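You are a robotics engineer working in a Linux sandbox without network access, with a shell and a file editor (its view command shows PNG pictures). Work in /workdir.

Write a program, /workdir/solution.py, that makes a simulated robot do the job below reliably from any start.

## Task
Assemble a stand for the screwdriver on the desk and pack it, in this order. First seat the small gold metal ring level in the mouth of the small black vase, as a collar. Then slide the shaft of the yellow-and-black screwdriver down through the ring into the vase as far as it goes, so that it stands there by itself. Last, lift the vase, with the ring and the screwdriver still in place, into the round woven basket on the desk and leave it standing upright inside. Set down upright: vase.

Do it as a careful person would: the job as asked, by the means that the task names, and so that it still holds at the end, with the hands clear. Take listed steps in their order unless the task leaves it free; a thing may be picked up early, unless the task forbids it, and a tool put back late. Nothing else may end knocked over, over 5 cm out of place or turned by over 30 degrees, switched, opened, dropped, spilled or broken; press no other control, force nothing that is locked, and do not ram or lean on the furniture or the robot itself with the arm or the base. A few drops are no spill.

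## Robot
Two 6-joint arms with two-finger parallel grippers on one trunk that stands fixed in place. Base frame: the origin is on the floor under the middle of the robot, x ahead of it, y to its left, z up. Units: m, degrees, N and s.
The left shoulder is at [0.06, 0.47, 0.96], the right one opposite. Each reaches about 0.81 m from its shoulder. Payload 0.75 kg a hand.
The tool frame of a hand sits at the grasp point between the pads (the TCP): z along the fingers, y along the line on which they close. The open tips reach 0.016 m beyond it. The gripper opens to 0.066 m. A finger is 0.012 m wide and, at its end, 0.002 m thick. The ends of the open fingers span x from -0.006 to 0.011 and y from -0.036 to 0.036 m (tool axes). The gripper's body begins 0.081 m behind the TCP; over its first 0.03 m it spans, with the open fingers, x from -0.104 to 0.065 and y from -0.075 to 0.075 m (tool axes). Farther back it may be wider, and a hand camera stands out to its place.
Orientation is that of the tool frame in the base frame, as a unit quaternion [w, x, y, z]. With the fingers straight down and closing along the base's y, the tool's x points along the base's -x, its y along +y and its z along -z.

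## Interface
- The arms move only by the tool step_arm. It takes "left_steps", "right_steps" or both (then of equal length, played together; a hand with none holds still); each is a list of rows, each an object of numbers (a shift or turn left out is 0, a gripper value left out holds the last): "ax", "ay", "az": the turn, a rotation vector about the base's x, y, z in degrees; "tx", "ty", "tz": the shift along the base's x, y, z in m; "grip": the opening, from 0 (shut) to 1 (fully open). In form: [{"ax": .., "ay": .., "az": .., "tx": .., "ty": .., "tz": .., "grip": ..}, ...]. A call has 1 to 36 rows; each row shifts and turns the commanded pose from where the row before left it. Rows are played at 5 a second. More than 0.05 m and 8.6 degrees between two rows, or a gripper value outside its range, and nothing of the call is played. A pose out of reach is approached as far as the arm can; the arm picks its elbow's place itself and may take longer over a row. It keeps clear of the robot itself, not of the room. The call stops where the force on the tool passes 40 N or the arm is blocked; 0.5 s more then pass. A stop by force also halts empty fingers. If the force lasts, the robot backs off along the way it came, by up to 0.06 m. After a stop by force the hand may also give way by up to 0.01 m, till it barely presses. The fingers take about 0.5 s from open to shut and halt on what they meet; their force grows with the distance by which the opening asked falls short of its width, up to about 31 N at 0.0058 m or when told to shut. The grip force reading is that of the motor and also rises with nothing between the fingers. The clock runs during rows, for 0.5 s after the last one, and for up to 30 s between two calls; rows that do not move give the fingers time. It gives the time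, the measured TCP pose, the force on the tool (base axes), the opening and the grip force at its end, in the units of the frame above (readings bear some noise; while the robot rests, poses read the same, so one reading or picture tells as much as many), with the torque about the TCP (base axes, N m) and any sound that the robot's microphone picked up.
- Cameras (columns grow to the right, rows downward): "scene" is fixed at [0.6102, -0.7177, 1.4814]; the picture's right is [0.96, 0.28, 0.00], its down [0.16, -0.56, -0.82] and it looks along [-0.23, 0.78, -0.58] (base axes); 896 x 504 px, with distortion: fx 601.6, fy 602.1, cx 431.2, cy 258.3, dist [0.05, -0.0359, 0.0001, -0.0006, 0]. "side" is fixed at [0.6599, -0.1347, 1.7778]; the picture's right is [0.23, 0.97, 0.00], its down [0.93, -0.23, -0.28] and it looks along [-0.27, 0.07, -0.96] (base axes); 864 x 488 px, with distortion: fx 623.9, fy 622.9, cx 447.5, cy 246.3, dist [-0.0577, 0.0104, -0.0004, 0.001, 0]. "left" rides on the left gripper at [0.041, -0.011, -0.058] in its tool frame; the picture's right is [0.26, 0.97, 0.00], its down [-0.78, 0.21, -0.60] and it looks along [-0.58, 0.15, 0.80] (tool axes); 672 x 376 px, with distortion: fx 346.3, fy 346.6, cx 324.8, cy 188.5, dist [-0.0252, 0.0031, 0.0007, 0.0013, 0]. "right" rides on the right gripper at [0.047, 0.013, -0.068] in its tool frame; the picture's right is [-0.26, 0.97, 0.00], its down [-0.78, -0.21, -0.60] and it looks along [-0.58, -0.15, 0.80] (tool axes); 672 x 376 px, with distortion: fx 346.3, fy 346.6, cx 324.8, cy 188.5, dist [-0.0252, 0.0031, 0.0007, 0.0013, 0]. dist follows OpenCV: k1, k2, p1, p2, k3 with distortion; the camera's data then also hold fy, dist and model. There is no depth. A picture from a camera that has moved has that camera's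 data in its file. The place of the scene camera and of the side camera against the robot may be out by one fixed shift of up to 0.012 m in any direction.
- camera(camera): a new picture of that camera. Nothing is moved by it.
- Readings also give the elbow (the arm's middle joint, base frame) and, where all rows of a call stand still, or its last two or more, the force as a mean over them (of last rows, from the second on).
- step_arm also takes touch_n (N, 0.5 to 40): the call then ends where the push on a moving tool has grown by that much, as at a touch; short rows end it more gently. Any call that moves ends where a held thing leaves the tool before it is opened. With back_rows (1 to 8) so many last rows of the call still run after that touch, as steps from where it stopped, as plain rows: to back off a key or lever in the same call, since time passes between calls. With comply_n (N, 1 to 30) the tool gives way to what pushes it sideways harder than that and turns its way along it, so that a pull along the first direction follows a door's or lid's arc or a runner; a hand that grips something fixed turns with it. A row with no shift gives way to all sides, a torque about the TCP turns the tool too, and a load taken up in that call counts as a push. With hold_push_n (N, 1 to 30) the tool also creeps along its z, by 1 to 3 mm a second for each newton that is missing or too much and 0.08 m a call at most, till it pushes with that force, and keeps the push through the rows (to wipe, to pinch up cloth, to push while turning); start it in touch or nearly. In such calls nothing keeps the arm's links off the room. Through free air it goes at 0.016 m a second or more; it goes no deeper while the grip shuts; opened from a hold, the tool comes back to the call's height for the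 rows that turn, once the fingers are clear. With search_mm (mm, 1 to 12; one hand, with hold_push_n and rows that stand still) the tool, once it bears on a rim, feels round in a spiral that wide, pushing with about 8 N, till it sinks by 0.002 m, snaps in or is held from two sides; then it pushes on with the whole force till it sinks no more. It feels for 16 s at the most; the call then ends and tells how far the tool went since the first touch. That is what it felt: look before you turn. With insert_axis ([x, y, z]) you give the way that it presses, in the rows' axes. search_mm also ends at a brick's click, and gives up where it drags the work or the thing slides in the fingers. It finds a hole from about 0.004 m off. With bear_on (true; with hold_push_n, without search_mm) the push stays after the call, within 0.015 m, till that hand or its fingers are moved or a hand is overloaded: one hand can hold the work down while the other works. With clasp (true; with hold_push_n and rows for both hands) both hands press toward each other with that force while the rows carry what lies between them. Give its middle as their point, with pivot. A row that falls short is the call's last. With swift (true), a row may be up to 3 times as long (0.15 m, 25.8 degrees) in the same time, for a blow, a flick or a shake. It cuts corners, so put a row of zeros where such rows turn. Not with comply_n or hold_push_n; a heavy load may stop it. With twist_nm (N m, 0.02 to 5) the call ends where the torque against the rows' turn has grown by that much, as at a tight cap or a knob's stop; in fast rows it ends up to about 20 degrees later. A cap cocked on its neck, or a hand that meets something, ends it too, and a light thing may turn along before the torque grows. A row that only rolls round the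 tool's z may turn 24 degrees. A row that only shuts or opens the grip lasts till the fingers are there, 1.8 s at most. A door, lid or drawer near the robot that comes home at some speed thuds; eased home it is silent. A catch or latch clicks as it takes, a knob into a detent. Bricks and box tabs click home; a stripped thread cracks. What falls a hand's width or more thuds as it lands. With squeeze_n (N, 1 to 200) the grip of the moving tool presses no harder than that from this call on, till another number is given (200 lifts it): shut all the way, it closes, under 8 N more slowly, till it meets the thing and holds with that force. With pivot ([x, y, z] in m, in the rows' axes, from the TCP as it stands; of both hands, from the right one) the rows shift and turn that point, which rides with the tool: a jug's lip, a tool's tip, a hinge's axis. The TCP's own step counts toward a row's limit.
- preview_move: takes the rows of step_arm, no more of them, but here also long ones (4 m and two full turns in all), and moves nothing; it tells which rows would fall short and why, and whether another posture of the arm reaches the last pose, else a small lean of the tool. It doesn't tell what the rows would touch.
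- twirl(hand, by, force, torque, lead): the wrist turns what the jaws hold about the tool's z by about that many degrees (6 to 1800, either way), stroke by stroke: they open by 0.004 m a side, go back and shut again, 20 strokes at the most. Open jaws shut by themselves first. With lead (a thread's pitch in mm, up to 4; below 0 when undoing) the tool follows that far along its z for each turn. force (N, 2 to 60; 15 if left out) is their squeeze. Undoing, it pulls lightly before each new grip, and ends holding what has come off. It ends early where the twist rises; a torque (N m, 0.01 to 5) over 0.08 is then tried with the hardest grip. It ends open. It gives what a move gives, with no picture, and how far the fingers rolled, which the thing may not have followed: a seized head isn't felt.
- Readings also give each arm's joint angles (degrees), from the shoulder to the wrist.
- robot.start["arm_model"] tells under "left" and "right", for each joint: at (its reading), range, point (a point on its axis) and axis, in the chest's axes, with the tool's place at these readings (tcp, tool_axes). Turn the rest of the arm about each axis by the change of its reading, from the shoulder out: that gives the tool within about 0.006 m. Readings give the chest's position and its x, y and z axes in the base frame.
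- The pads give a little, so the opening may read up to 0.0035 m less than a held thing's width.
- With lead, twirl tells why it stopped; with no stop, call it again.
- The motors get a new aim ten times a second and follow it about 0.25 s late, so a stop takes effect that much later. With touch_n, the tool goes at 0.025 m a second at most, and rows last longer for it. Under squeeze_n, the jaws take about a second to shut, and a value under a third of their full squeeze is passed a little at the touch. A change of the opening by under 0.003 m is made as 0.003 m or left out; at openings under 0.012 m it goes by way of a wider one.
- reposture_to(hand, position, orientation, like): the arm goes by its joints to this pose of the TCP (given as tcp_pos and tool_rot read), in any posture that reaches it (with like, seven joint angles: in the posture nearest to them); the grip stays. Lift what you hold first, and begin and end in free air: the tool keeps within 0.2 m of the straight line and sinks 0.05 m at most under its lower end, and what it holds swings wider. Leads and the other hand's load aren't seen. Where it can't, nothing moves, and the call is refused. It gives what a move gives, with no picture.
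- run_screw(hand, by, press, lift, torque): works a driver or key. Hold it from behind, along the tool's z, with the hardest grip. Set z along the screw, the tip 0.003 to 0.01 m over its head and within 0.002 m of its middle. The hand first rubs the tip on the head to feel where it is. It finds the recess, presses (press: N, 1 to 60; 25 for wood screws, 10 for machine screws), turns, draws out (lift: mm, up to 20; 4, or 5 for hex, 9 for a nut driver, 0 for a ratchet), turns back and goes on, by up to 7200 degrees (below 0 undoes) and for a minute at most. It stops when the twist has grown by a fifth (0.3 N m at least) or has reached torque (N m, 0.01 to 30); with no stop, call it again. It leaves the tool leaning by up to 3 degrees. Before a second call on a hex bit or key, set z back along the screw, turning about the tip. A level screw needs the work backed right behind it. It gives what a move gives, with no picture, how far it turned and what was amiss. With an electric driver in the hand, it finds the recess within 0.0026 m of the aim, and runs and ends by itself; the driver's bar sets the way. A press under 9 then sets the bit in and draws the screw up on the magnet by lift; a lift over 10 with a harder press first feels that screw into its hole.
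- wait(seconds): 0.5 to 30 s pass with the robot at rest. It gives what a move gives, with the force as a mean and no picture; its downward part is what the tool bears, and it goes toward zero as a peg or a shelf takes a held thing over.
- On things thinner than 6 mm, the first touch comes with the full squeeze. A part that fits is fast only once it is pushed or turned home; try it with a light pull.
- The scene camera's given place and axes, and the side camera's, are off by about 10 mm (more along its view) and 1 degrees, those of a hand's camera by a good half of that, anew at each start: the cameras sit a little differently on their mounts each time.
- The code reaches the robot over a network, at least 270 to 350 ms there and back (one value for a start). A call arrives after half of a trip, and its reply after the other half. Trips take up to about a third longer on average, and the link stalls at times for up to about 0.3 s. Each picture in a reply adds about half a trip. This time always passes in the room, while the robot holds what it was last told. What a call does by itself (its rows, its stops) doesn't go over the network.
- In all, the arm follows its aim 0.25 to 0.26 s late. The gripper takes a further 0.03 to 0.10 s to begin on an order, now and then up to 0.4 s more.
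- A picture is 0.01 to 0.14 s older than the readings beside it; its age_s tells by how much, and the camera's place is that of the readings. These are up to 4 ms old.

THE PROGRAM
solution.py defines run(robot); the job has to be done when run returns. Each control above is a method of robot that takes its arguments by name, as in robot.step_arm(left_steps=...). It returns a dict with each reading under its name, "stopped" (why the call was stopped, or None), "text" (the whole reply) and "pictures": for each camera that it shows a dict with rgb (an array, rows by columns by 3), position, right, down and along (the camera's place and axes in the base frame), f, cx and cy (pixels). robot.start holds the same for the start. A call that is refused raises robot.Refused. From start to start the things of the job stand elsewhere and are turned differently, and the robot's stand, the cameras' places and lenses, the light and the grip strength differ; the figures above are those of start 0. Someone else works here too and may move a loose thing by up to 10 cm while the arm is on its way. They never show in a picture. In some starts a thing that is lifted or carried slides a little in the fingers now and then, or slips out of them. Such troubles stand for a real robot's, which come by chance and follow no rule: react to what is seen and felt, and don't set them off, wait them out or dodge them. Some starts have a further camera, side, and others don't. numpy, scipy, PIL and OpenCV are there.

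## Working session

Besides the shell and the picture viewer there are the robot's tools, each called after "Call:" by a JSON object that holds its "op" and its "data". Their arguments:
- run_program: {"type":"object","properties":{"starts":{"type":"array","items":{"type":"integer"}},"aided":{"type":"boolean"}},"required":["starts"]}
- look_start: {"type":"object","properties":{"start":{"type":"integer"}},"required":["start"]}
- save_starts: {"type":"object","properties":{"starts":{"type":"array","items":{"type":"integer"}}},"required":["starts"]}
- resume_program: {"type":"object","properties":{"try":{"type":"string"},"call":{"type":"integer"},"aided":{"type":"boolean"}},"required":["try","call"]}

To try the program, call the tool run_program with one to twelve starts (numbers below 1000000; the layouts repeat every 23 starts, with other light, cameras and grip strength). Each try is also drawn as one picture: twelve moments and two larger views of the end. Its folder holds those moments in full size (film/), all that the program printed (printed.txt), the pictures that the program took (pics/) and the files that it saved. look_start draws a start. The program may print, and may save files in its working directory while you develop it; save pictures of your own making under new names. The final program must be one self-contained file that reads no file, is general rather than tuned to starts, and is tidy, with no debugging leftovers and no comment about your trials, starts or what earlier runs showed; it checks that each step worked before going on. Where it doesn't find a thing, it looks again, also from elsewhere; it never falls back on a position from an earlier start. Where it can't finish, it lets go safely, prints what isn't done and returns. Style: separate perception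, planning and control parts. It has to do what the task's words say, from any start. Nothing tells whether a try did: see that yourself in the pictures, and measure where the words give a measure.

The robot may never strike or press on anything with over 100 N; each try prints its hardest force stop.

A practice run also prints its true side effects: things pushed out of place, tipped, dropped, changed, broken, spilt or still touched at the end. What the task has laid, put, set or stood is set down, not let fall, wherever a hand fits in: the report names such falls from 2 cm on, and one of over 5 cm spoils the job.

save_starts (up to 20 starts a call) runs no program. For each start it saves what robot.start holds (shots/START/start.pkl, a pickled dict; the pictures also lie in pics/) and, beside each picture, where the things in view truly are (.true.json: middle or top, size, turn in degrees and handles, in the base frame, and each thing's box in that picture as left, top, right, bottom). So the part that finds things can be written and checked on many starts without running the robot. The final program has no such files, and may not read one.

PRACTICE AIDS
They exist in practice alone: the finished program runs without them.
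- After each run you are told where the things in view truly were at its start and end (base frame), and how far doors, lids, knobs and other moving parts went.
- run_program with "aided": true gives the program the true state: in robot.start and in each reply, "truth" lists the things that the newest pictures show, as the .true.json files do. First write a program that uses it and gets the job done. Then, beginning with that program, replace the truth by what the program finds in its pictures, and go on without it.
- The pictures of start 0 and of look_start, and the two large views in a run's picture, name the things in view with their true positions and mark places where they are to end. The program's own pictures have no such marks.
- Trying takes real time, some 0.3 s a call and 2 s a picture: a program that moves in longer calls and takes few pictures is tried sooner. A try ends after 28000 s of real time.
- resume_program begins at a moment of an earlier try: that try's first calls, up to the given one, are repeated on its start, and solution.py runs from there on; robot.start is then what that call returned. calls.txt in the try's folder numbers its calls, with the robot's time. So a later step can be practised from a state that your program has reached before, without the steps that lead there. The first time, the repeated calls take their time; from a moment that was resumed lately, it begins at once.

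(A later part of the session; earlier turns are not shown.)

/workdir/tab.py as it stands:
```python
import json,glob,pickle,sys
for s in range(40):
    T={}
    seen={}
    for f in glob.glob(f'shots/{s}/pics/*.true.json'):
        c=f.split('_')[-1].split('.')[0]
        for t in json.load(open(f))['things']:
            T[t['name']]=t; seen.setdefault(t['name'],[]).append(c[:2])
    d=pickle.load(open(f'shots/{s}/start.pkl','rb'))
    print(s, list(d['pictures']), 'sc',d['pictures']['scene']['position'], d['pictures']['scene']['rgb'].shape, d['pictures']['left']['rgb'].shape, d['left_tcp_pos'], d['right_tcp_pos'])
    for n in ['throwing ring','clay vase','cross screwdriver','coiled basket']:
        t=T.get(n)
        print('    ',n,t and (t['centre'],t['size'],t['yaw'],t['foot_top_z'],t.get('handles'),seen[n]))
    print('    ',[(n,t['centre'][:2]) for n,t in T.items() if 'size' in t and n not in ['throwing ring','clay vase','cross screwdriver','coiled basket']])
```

```bash
cd /workdir; python3 tab.py | grep -E "^[0-9]" | tail -17 | cut -c1-120; cat > mont.py <<'E'
import sys,cv2,numpy as np
def mont(files,out,cols,w):
    ims=[]
    for f in files:
        im=cv2.imread(f)
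        if im is None: im=np.zeros((376,672,3),np.uint8)
        h=int(w*0.5625)
        im=cv2.resize(im,(w,h),interpolation=cv2.INTER_AREA)
        cv2.putText(im,f[-28:],(3,12),0,0.4,(0,255,255),1)
        ims.append(im)
    while len(ims)%cols: ims.append(np.zeros_like(ims[0]))
    cv2.imwrite(out,np.vstack([np.hstack(ims[i:i+cols]) for i in range(0,len(ims),cols)]))
if __name__=='__main__':
    mont(sys.argv[4:],sys.argv[1],int(sys.argv[2]),int(sys.argv[3]))
E
mkdir -p v; python3 mont.py v/scene.png 4 480 $(for i in $(seq 1 16); do echo shots/$i/pics/000_scene.png; done); python3 mont.py v/side.png 4 480 $(for i in $(seq 1 16); do echo shots/$i/pics/000_side.png; done)
```

```text
23 ['scene', 'right', 'left', 'side'] sc [ 0.5932 -0.6508  1.5654] (504, 896, 3) (376, 672, 3) [0.2638, 0.1221, 1.0961] 
24 ['scene', 'right', 'left', 'side'] sc [ 0.3811 -0.6371  1.4345] (504, 896, 3) (376, 672, 3) [0.3124, 0.1689, 1.0956] 
25 ['scene', 'right', 'left', 'side'] sc [ 0.4345 -0.8254  1.843 ] (504, 896, 3) (376, 672, 3) [0.261, 0.126, 1.135] [0.
26 ['scene', 'right', 'left', 'side'] sc [ 0.593  -0.8974  1.7309] (504, 896, 3) (376, 672, 3) [0.264, 0.1216, 1.0956] [
27 ['scene', 'right', 'left', 'side'] sc [ 0.6056 -0.4725  1.5479] (504, 896, 3) (376, 672, 3) [0.302, 0.1853, 1.0956] [
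28 ['scene', 'right', 'left', 'side'] sc [ 0.4172 -0.579   1.5119] (504, 896, 3) (376, 672, 3) [0.2973, 0.1934, 1.0966] 
29 ['scene', 'right', 'left', 'side'] sc [ 0.6156 -0.9355  1.6837] (504, 896, 3) (376, 672, 3) [0.2711, 0.1042, 1.0957] 
30 ['scene', 'right', 'left', 'side'] sc [ 0.6684 -0.427   1.5863] (504, 896, 3) (376, 672, 3) [0.307, 0.1773, 1.1372] [
31 ['scene', 'right', 'left', 'side'] sc [ 0.1656 -0.9143  1.7121] (504, 896, 3) (376, 672, 3) [0.2628, 0.1238, 1.129] [
32 ['scene', 'right', 'left', 'side'] sc [ 0.4354 -0.6789  1.4805] (504, 896, 3) (376, 672, 3) [0.2615, 0.1266, 1.0962] 
33 ['scene', 'right', 'left', 'side'] sc [ 0.4828 -0.9029  1.7319] (504, 896, 3) (376, 672, 3) [0.3016, 0.1858, 1.1236] 
34 ['scene', 'right', 'left', 'side'] sc [ 0.4925 -0.5203  1.6278] (504, 896, 3) (376, 672, 3) [0.3108, 0.1704, 1.0967] 
35 ['scene', 'right', 'left', 'side'] sc [ 0.5341 -0.5915  1.5498] (504, 896, 3) (376, 672, 3) [0.3049, 0.1808, 1.0956] 
36 ['scene', 'right', 'left', 'side'] sc [ 0.4397 -0.9909  1.6252] (504, 896, 3) (376, 672, 3) [0.2649, 0.1188, 1.0954] 
37 ['scene', 'right', 'left', 'side'] sc [ 0.6079 -0.473   1.5794] (504, 896, 3) (376, 672, 3) [0.297, 0.1934, 1.097] [0
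38 ['scene', 'right', 'left', 'side'] sc [ 0.3477 -0.5758  1.5963] (504, 896, 3) (376, 672, 3) [0.3087, 0.1753, 1.0961] 
39 ['scene', 'right', 'left', 'side'] sc [ 0.6384 -0.8524  1.7432] (504, 896, 3) (376, 672, 3) [0.3011, 0.1869, 1.0958] 
```

View /workdir/v/scene.png

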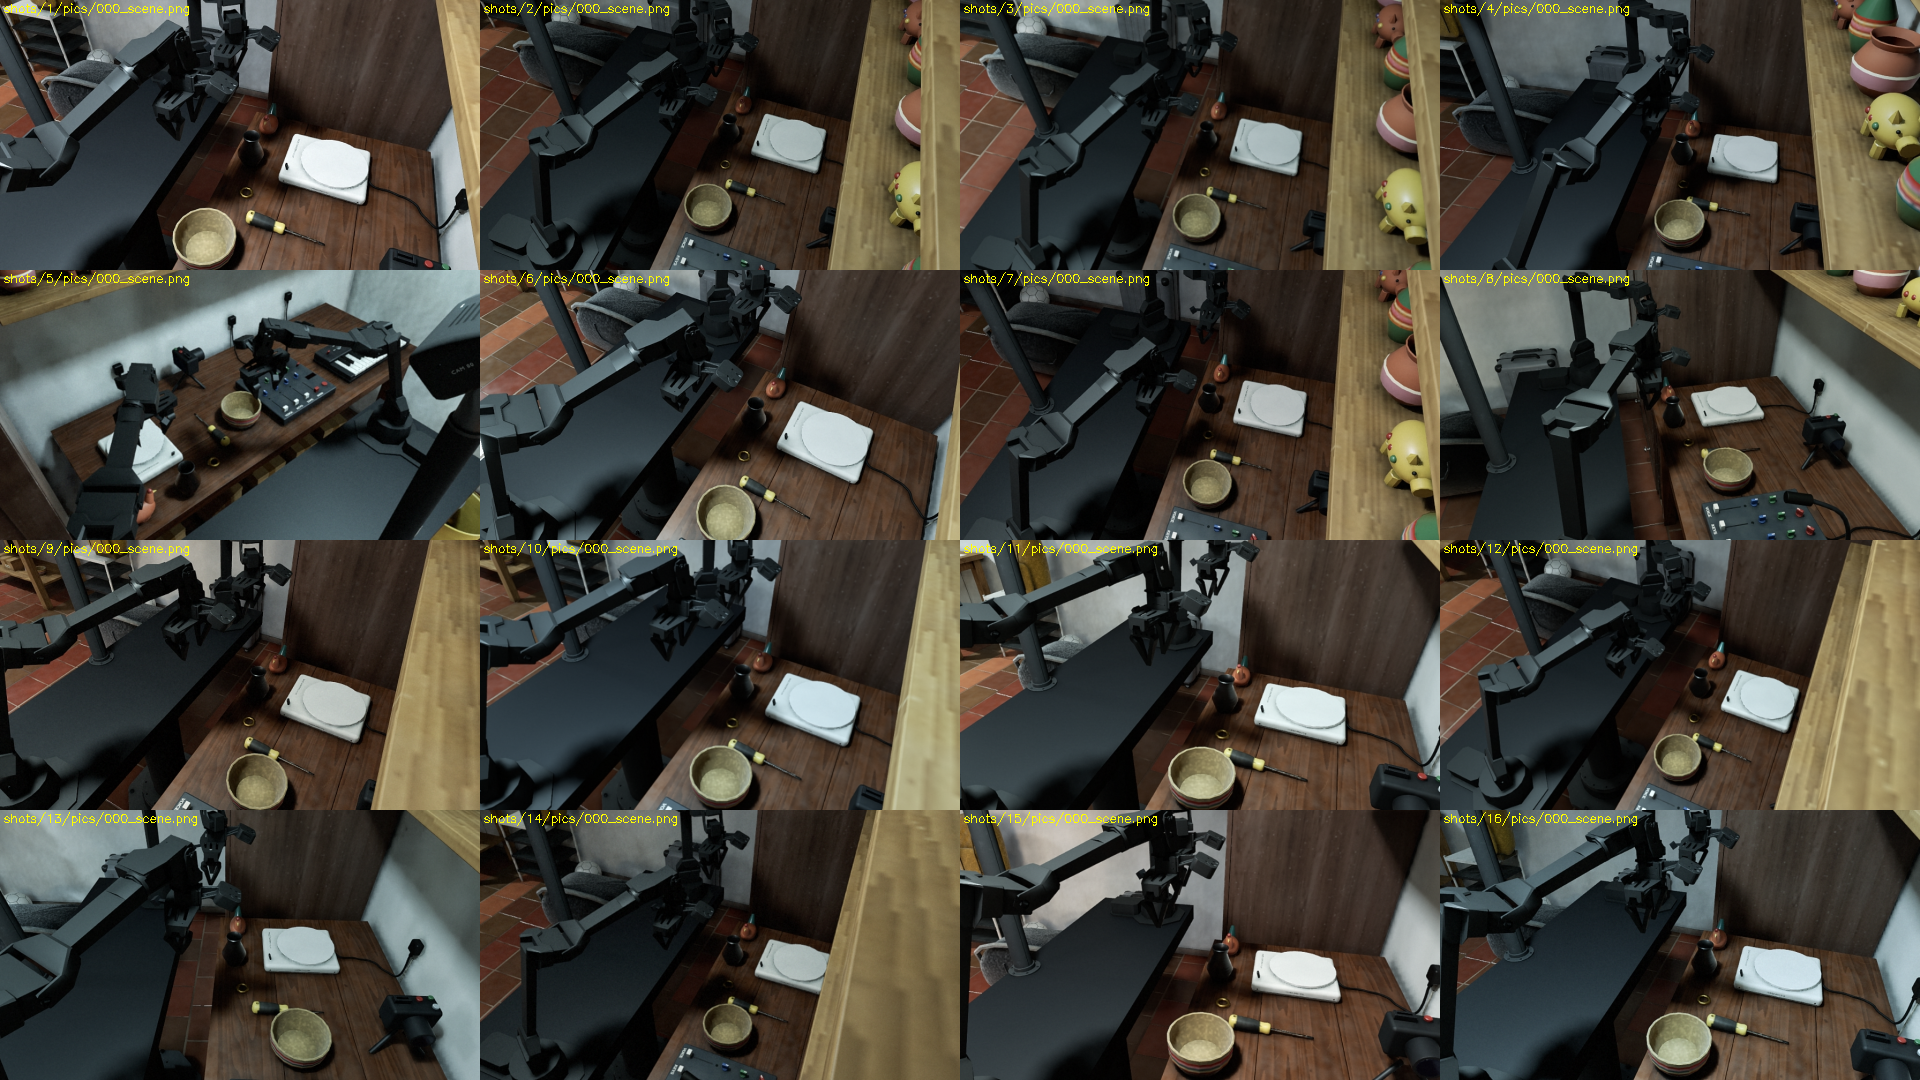

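View /workdir/v/side.png

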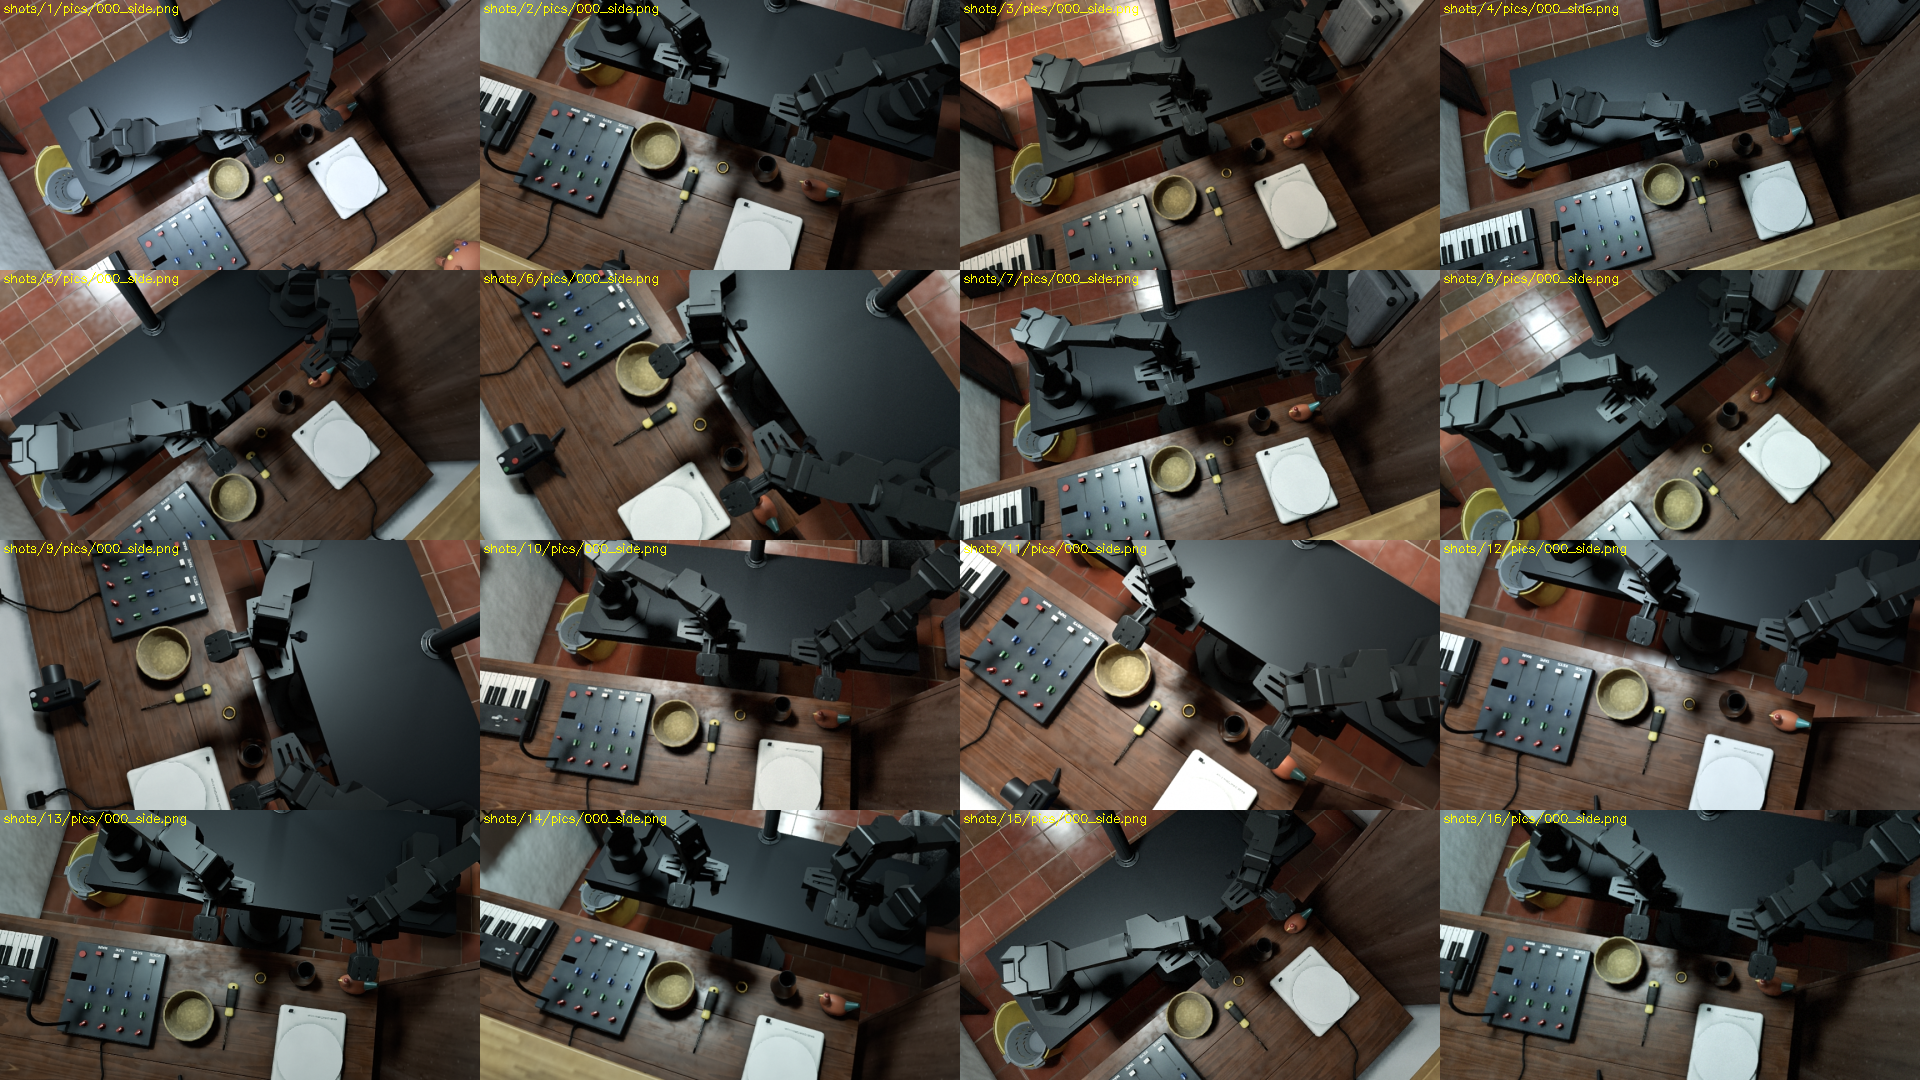

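```bash
cd /workdir; cat > crops.py <<'E'
import json,cv2,numpy as np,sys
name=sys.argv[1]; out=sys.argv[2]; cams=sys.argv[3].split(','); N=int(sys.argv[4])
ims=[]
for s in range(40):
  for c in cams:
    try: T=json.load(open(f'shots/{s}/pics/000_{c}.true.json'))
    except: continue
    im=cv2.imread(f'shots/{s}/pics/000_{c}.png')
    for t in T['things']:
        if t['name']==name:
            l,tp,r,b=t['box']; cx,cy=(l+r)/2,(tp+b)/2; h=max(r-l,b-tp)*0.65
            if cx<h*.6 or cy<h*.6 or cx>im.shape[1]-h*.6 or cy>im.shape[0]-h*.6: continue
            S=240
            M=np.array([[S/2/h,0,S/2-cx*S/2/h],[0,S/2/h,S/2-cy*S/2/h]])
            cr=cv2.warpAffine(im,M,(S,S),flags=cv2.INTER_CUBIC)
            cr=(255*(cr/255.)**0.6).astype(np.uint8)
            cv2.putText(cr,f'{s}{c}',(3,12),0,0.45,(0,255,255),1)
            ims.append(cr)
ims=ims[:N]
while len(ims)%8: ims.append(np.zeros_like(ims[0]))
cv2.imwrite(out,np.vstack([np.hstack(ims[i:i+8]) for i in range(0,len(ims),8)]))
E
python3 crops.py "clay vase" v/vase.png scene,left,right 32; python3 crops.py "throwing ring" v/ring.png scene,left,right,side 32
```

```text
Traceback (most recent call last):
  File "/workdir/crops.py", line 11, in <module>
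    l,tp,r,b=t['box']; cx,cy=(l+r)/2,(tp+b)/2; h=max(r-l,b-tp)*0.65
             ~^^^^^^^
KeyError: 'box'
Traceback (most recent call last):
  File "/workdir/crops.py", line 11, in <module>
    l,tp,r,b=t['box']; cx,cy=(l+r)/2,(tp+b)/2; h=max(r-l,b-tp)*0.65
             ~^^^^^^^
KeyError: 'box'
```

View /workdir/v/vase.png

```text
The path /workdir/v/vase.png does not exist. Please provide a valid path.
```

View /workdir/v/ring.png

```text
The path /workdir/v/ring.png does not exist. Please provide a valid path.
```

```bash
cd /workdir; sed -i "s/if t\['name'\]==name:/if t['name']==name and 'box' in t:/" crops.py; python3 crops.py "clay vase" v/vase.png scene,left,right 32; python3 crops.py "throwing ring" v/ring.png scene,left,right,side 32
```

```text
(no output)
```

View /workdir/v/vase.png

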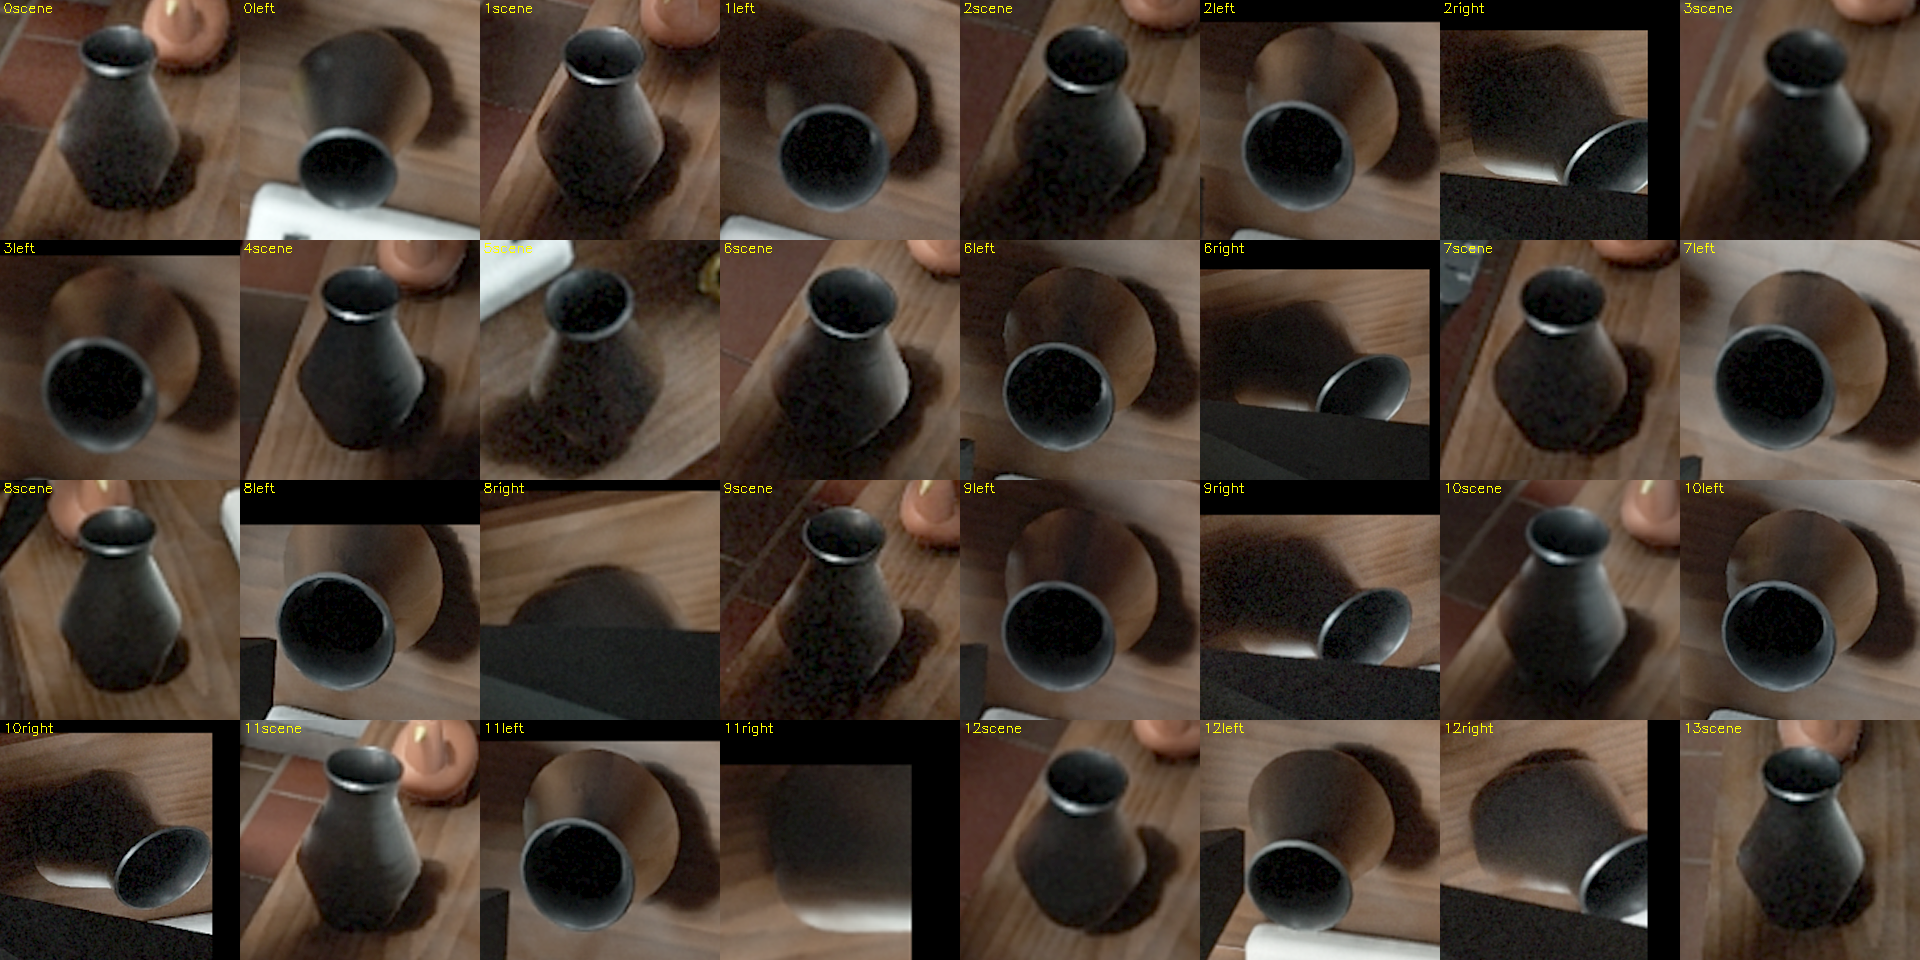

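View /workdir/v/ring.png

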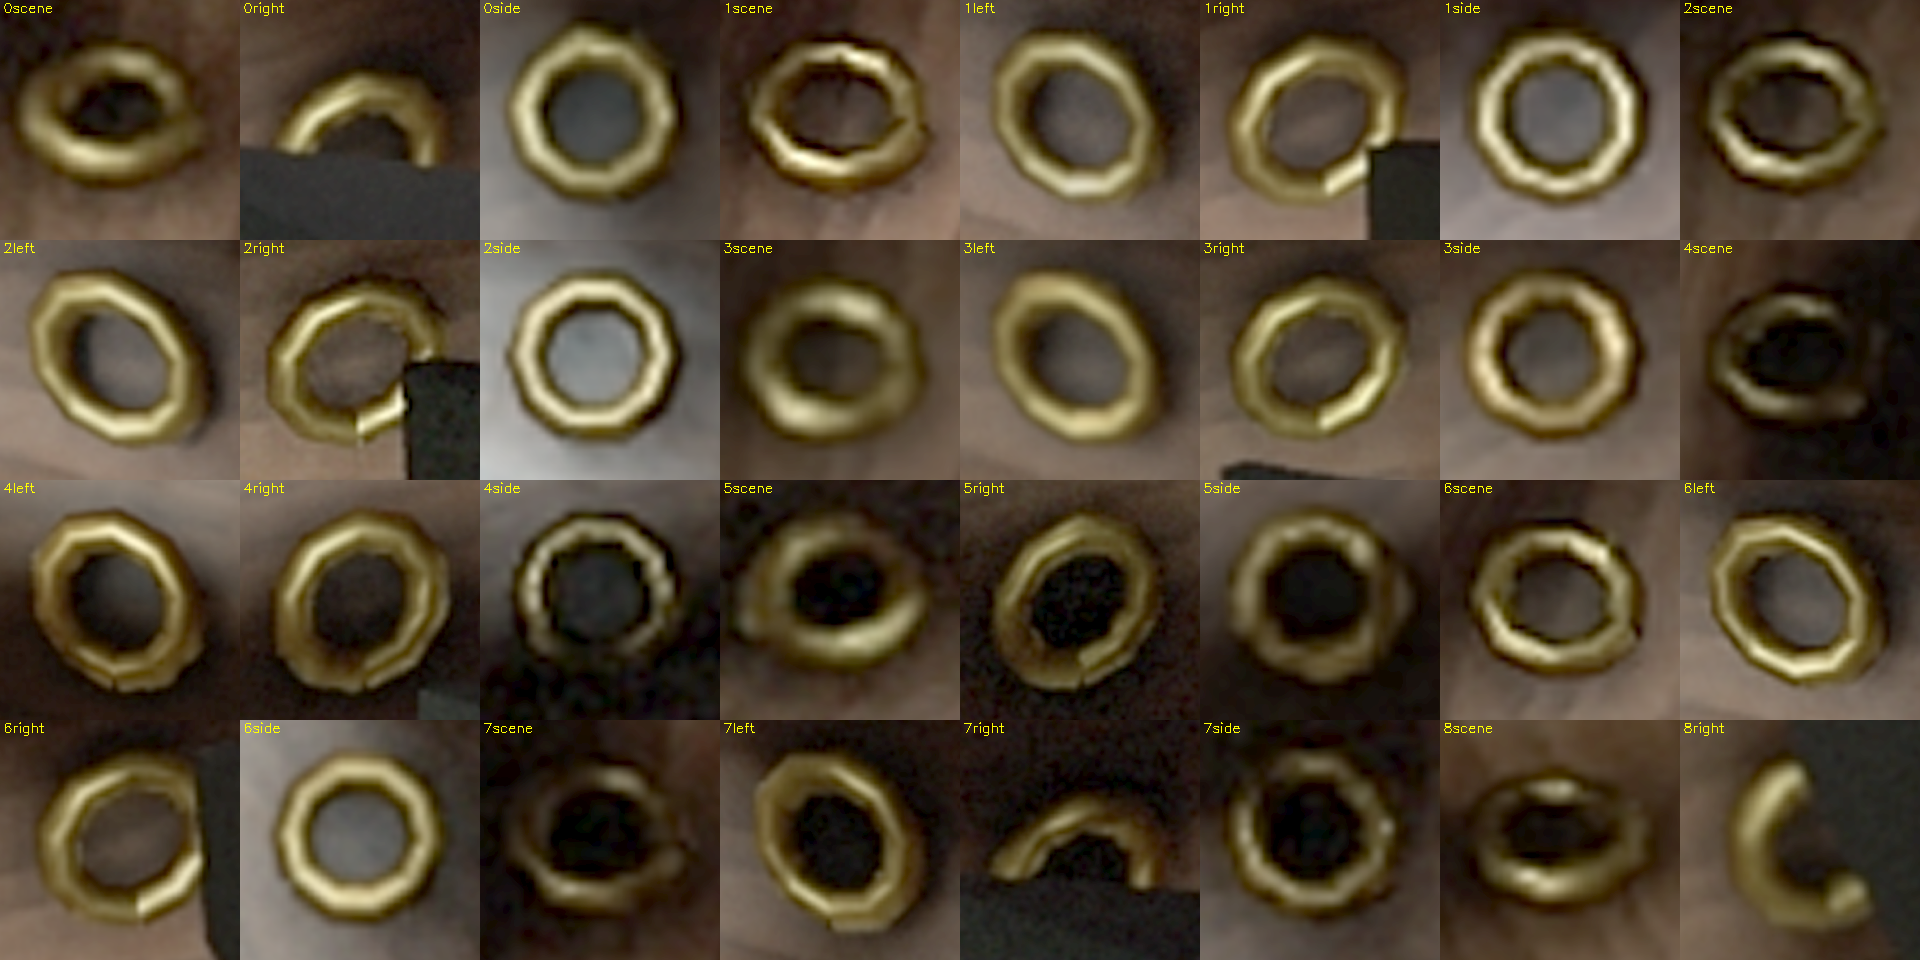

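```bash
cd /workdir; cat > camvar.py <<'E'
import pickle,numpy as np
from scipy.spatial.transform import Rotation as Ro
np.set_printoptions(precision=3,suppress=True,linewidth=200)
for s in range(0,40,3):
    d=pickle.load(open(f'shots/{s}/start.pkl','rb'))
    o=[]
    for h in ['left','right']:
        q=d[h+'_tool_rot']; R=Ro.from_quat([*q[1:],q[0]]).as_matrix(); p=d['pictures'][h]
        o+= [R.T@(p['position']-d[h+'_tcp_pos']),R.T@p['along'],R.T@p['right']]
    print(s,*o,p['f'],p['cx'],p['cy'],d['chest position'])
E
python3 camvar.py; python3 mont.py v/hands.png 4 480 $(for i in 1 2 3 4 5 6 7 8; do echo shots/$i/pics/000_left.png shots/$i/pics/000_right.png; done)
python3 - <<'E'
import cv2,numpy as np
ims=[]
for s,box in [(0,(230,0,470,260)),(11,(280,0,560,260)),(15,(300,0,580,260)),(22,(260,0,540,260))]:
    im=cv2.imread(f'/workdir/shots/{s}/pics/000_scene.png')[box[1]:box[3],box[0]:box[2]]
    im=(255*(im/255.)**0.5).astype(np.uint8)
    ims.append(cv2.resize(im,None,fx=1.8,fy=1.8,interpolation=cv2.INTER_CUBIC))
cv2.imwrite('/workdir/v/grip.png',np.hstack(ims))
E
```

```text
0 [ 0.04  -0.011 -0.058] [-0.577  0.154  0.802] [ 0.256  0.967 -0.001] [ 0.048  0.012 -0.067] [-0.577 -0.154  0.802] [-0.257  0.966  0.   ] 346.3 324.8 188.5 [-0.0001, -0.0001, 0.9601]
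3 [ 0.047 -0.014 -0.068] [-0.577  0.154  0.802] [ 0.257  0.966 -0.   ] [ 0.049  0.012 -0.067] [-0.577 -0.153  0.802] [-0.255  0.967  0.   ] 346.3 324.8 188.5 [0.0001, -0.0002, 0.96]
6 [ 0.047 -0.012 -0.068] [-0.577  0.152  0.803] [0.256 0.967 0.001] [ 0.047  0.012 -0.067] [-0.578 -0.154  0.801] [-0.256  0.967  0.001] 346.3 324.8 188.5 [-0.0, -0.0, 0.9601]
9 [ 0.049 -0.013 -0.068] [-0.577  0.151  0.802] [0.255 0.967 0.001] [ 0.048  0.013 -0.067] [-0.578 -0.153  0.801] [-0.256  0.967  0.   ] 346.3 324.8 188.5 [0.0001, -0.0, 0.9599]
12 [ 0.047 -0.012 -0.068] [-0.578  0.155  0.801] [ 0.256  0.967 -0.002] [ 0.047  0.012 -0.067] [-0.579 -0.152  0.801] [-0.257  0.967 -0.002] 346.3 324.8 188.5 [-0.0, -0.0, 0.96]
15 [ 0.047 -0.013 -0.068] [-0.577  0.152  0.802] [0.256 0.967 0.001] [ 0.048  0.012 -0.067] [-0.577 -0.154  0.802] [-0.256  0.967  0.002] 346.3 324.8 188.5 [0.0001, -0.0, 0.9602]
18 [ 0.047 -0.012 -0.068] [-0.576  0.153  0.803] [ 0.255  0.967 -0.001] [ 0.047  0.012 -0.067] [-0.576 -0.154  0.803] [-0.258  0.966 -0.   ] 346.3 324.8 188.5 [-0.0001, -0.0, 0.96]
21 [ 0.049 -0.012 -0.068] [-0.578  0.153  0.802] [ 0.255  0.967 -0.001] [ 0.048  0.014 -0.067] [-0.577 -0.152  0.802] [-0.257  0.966 -0.001] 346.3 324.8 188.5 [0.0001, 0.0, 0.9599]
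24 [ 0.047 -0.013 -0.068] [-0.575  0.152  0.804] [0.257 0.966 0.001] [ 0.048  0.012 -0.067] [-0.576 -0.153  0.803] [-0.256  0.967  0.001] 346.3 324.8 188.5 [0.0001, -0.0001, 0.96]
27 [ 0.047 -0.014 -0.068] [-0.578  0.153  0.802] [ 0.256  0.967 -0.   ] [ 0.048  0.012 -0.067] [-0.578 -0.153  0.802] [-0.256  0.967 -0.001] 346.3 324.8 188.5 [-0.0002, 0.0, 0.9601]
30 [ 0.047 -0.012 -0.068] [-0.578  0.152  0.802] [0.255 0.967 0.001] [ 0.046  0.012 -0.067] [-0.576 -0.154  0.803] [-0.257  0.966  0.   ] 346.3 324.8 188.5 [-0.0002, 0.0, 0.96]
33 [ 0.048 -0.012 -0.067] [-0.577  0.153  0.803] [ 0.255  0.967 -0.   ] [ 0.048  0.014 -0.067] [-0.576 -0.154  0.803] [-0.258  0.966  0.001] 346.3 324.8 188.5 [0.0001, 0.0001, 0.9601]
36 [ 0.047 -0.012 -0.068] [-0.576  0.153  0.803] [ 0.256  0.967 -0.   ] [ 0.047  0.012 -0.067] [-0.577 -0.153  0.803] [-0.256  0.967  0.001] 346.3 324.8 188.5 [-0.0001, -0.0, 0.96]
39 [ 0.047 -0.013 -0.068] [-0.577  0.153  0.802] [ 0.256  0.967 -0.   ] [ 0.048  0.012 -0.068] [-0.576 -0.154  0.803] [-0.256  0.967  0.002] 346.3 324.8 188.5 [0.0001, 0.0001, 0.9598]
```

View /workdir/v/hands.png

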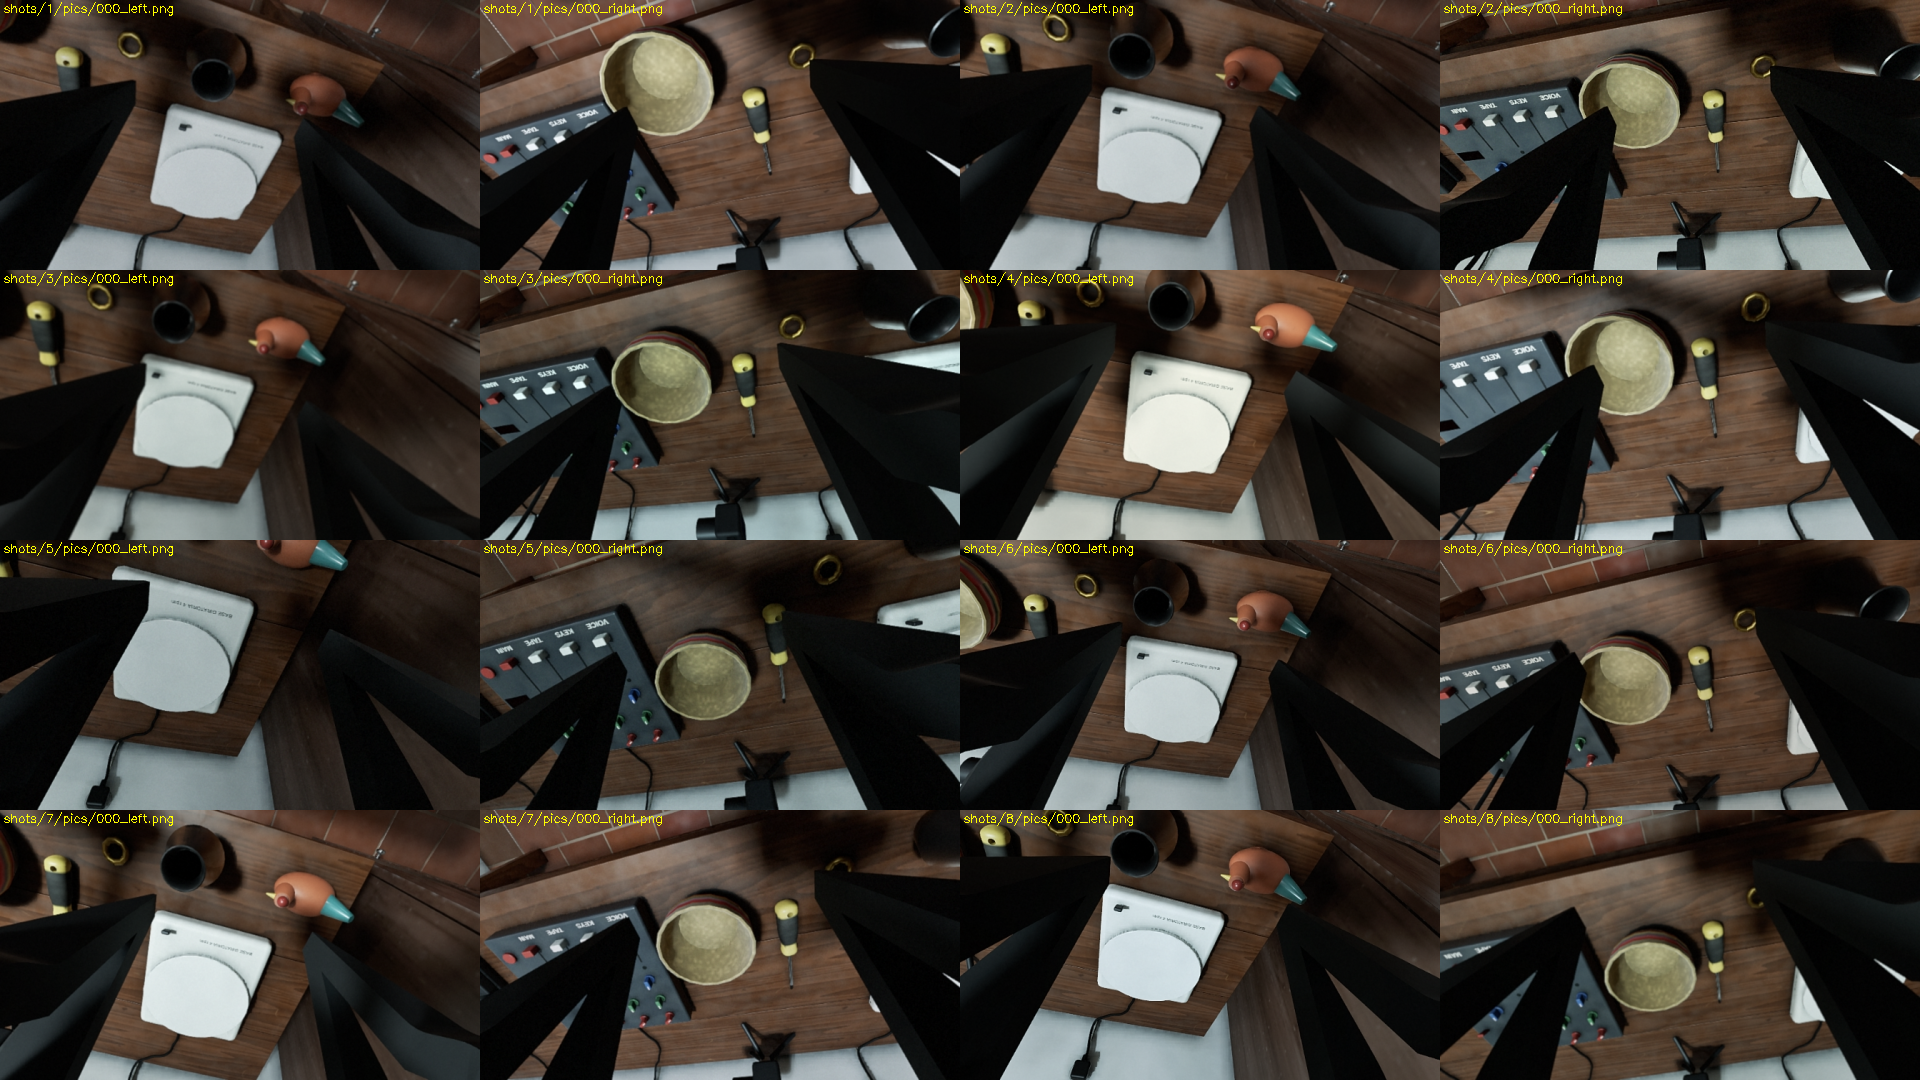

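View /workdir/v/grip.png

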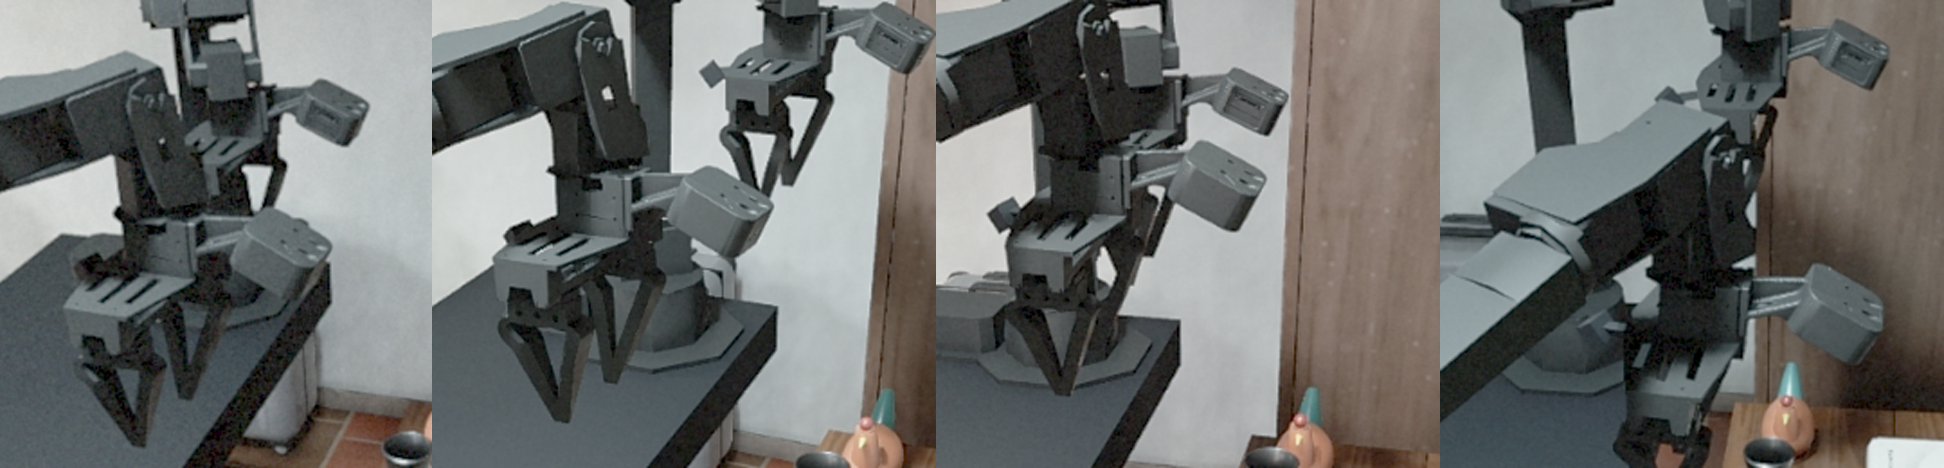

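```bash
cd /workdir; cat > solution.py <<'E'
import numpy as np, pickle, time, os
from scipy.spatial.transform import Rotation as Ro
LOG=[]
def rot(q): return Ro.from_quat([*q[1:],q[0]]).as_matrix()
def run(robot):
    print(os.getcwd(), [m for m in dir(robot) if not m.startswith('_')])
    s=robot.start
    T={t['name']:t for t in s['truth']} if isinstance(s['truth'],list) else s['truth']
    print(T)
    st={'r':s}
    def call(name,**k):
        t=time.time()
        r=getattr(robot,name)(**k); LOG.append((name,k,r))
        print('==',name,{a:(b if not isinstance(b,list) else (len(b),b[0])) for a,b in k.items()},round(time.time()-t,2),list(r['pictures']) if r.get('pictures') else None)
        print(r['text']); 
        if 'left_tcp_pos' in r: st['r']=r
        return r
    call('camera',camera='right')
    call('step_arm',right_steps=[{'grip':0.0}],left_steps=[{'grip':0.0}])
    call('camera',camera='right');call('camera',camera='left')
    call('step_arm',right_steps=[{'grip':0.5}],left_steps=[{'grip':0.5}])
    call('step_arm',right_steps=[{'grip':1.0}],left_steps=[{'grip':1.0}])
    call('step_arm',right_steps=[{'tz':0.0}]*3)
    call('step_arm',right_steps=[{'tx':0.02}]*3)
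    call('step_arm',right_steps=[{'tz':0.0}]*3)
    call('step_arm',right_steps=[{'tz':-0.02}]*3)
    call('wait',seconds=1)
    call('step_arm',right_steps=[{'tz':-0.002}])
    call('step_arm',right_steps=[{'tz':-0.002}])
    call('step_arm',right_steps=[{'tz':0.002}])
    call('step_arm',right_steps=[{'tz':0.002}])
    call('step_arm',right_steps=[{'tz':0.002}])
    call('step_arm',right_steps=[{'ty':0.002}])
    call('step_arm',right_steps=[{'ty':0.002}])
    call('step_arm',right_steps=[{'ty':0.002}])
    call('step_arm',right_steps=[{'ty':-0.002}])
    call('step_arm',right_steps=[{'ty':-0.002}])
    call('preview_move',right_steps=[{'ty':0.3,'tx':0.2}])
    call('preview_move',right_steps=[{'ay':-60}])
    pickle.dump(LOG,open('log.pkl','wb'))
E
```

```text
(no output)
```

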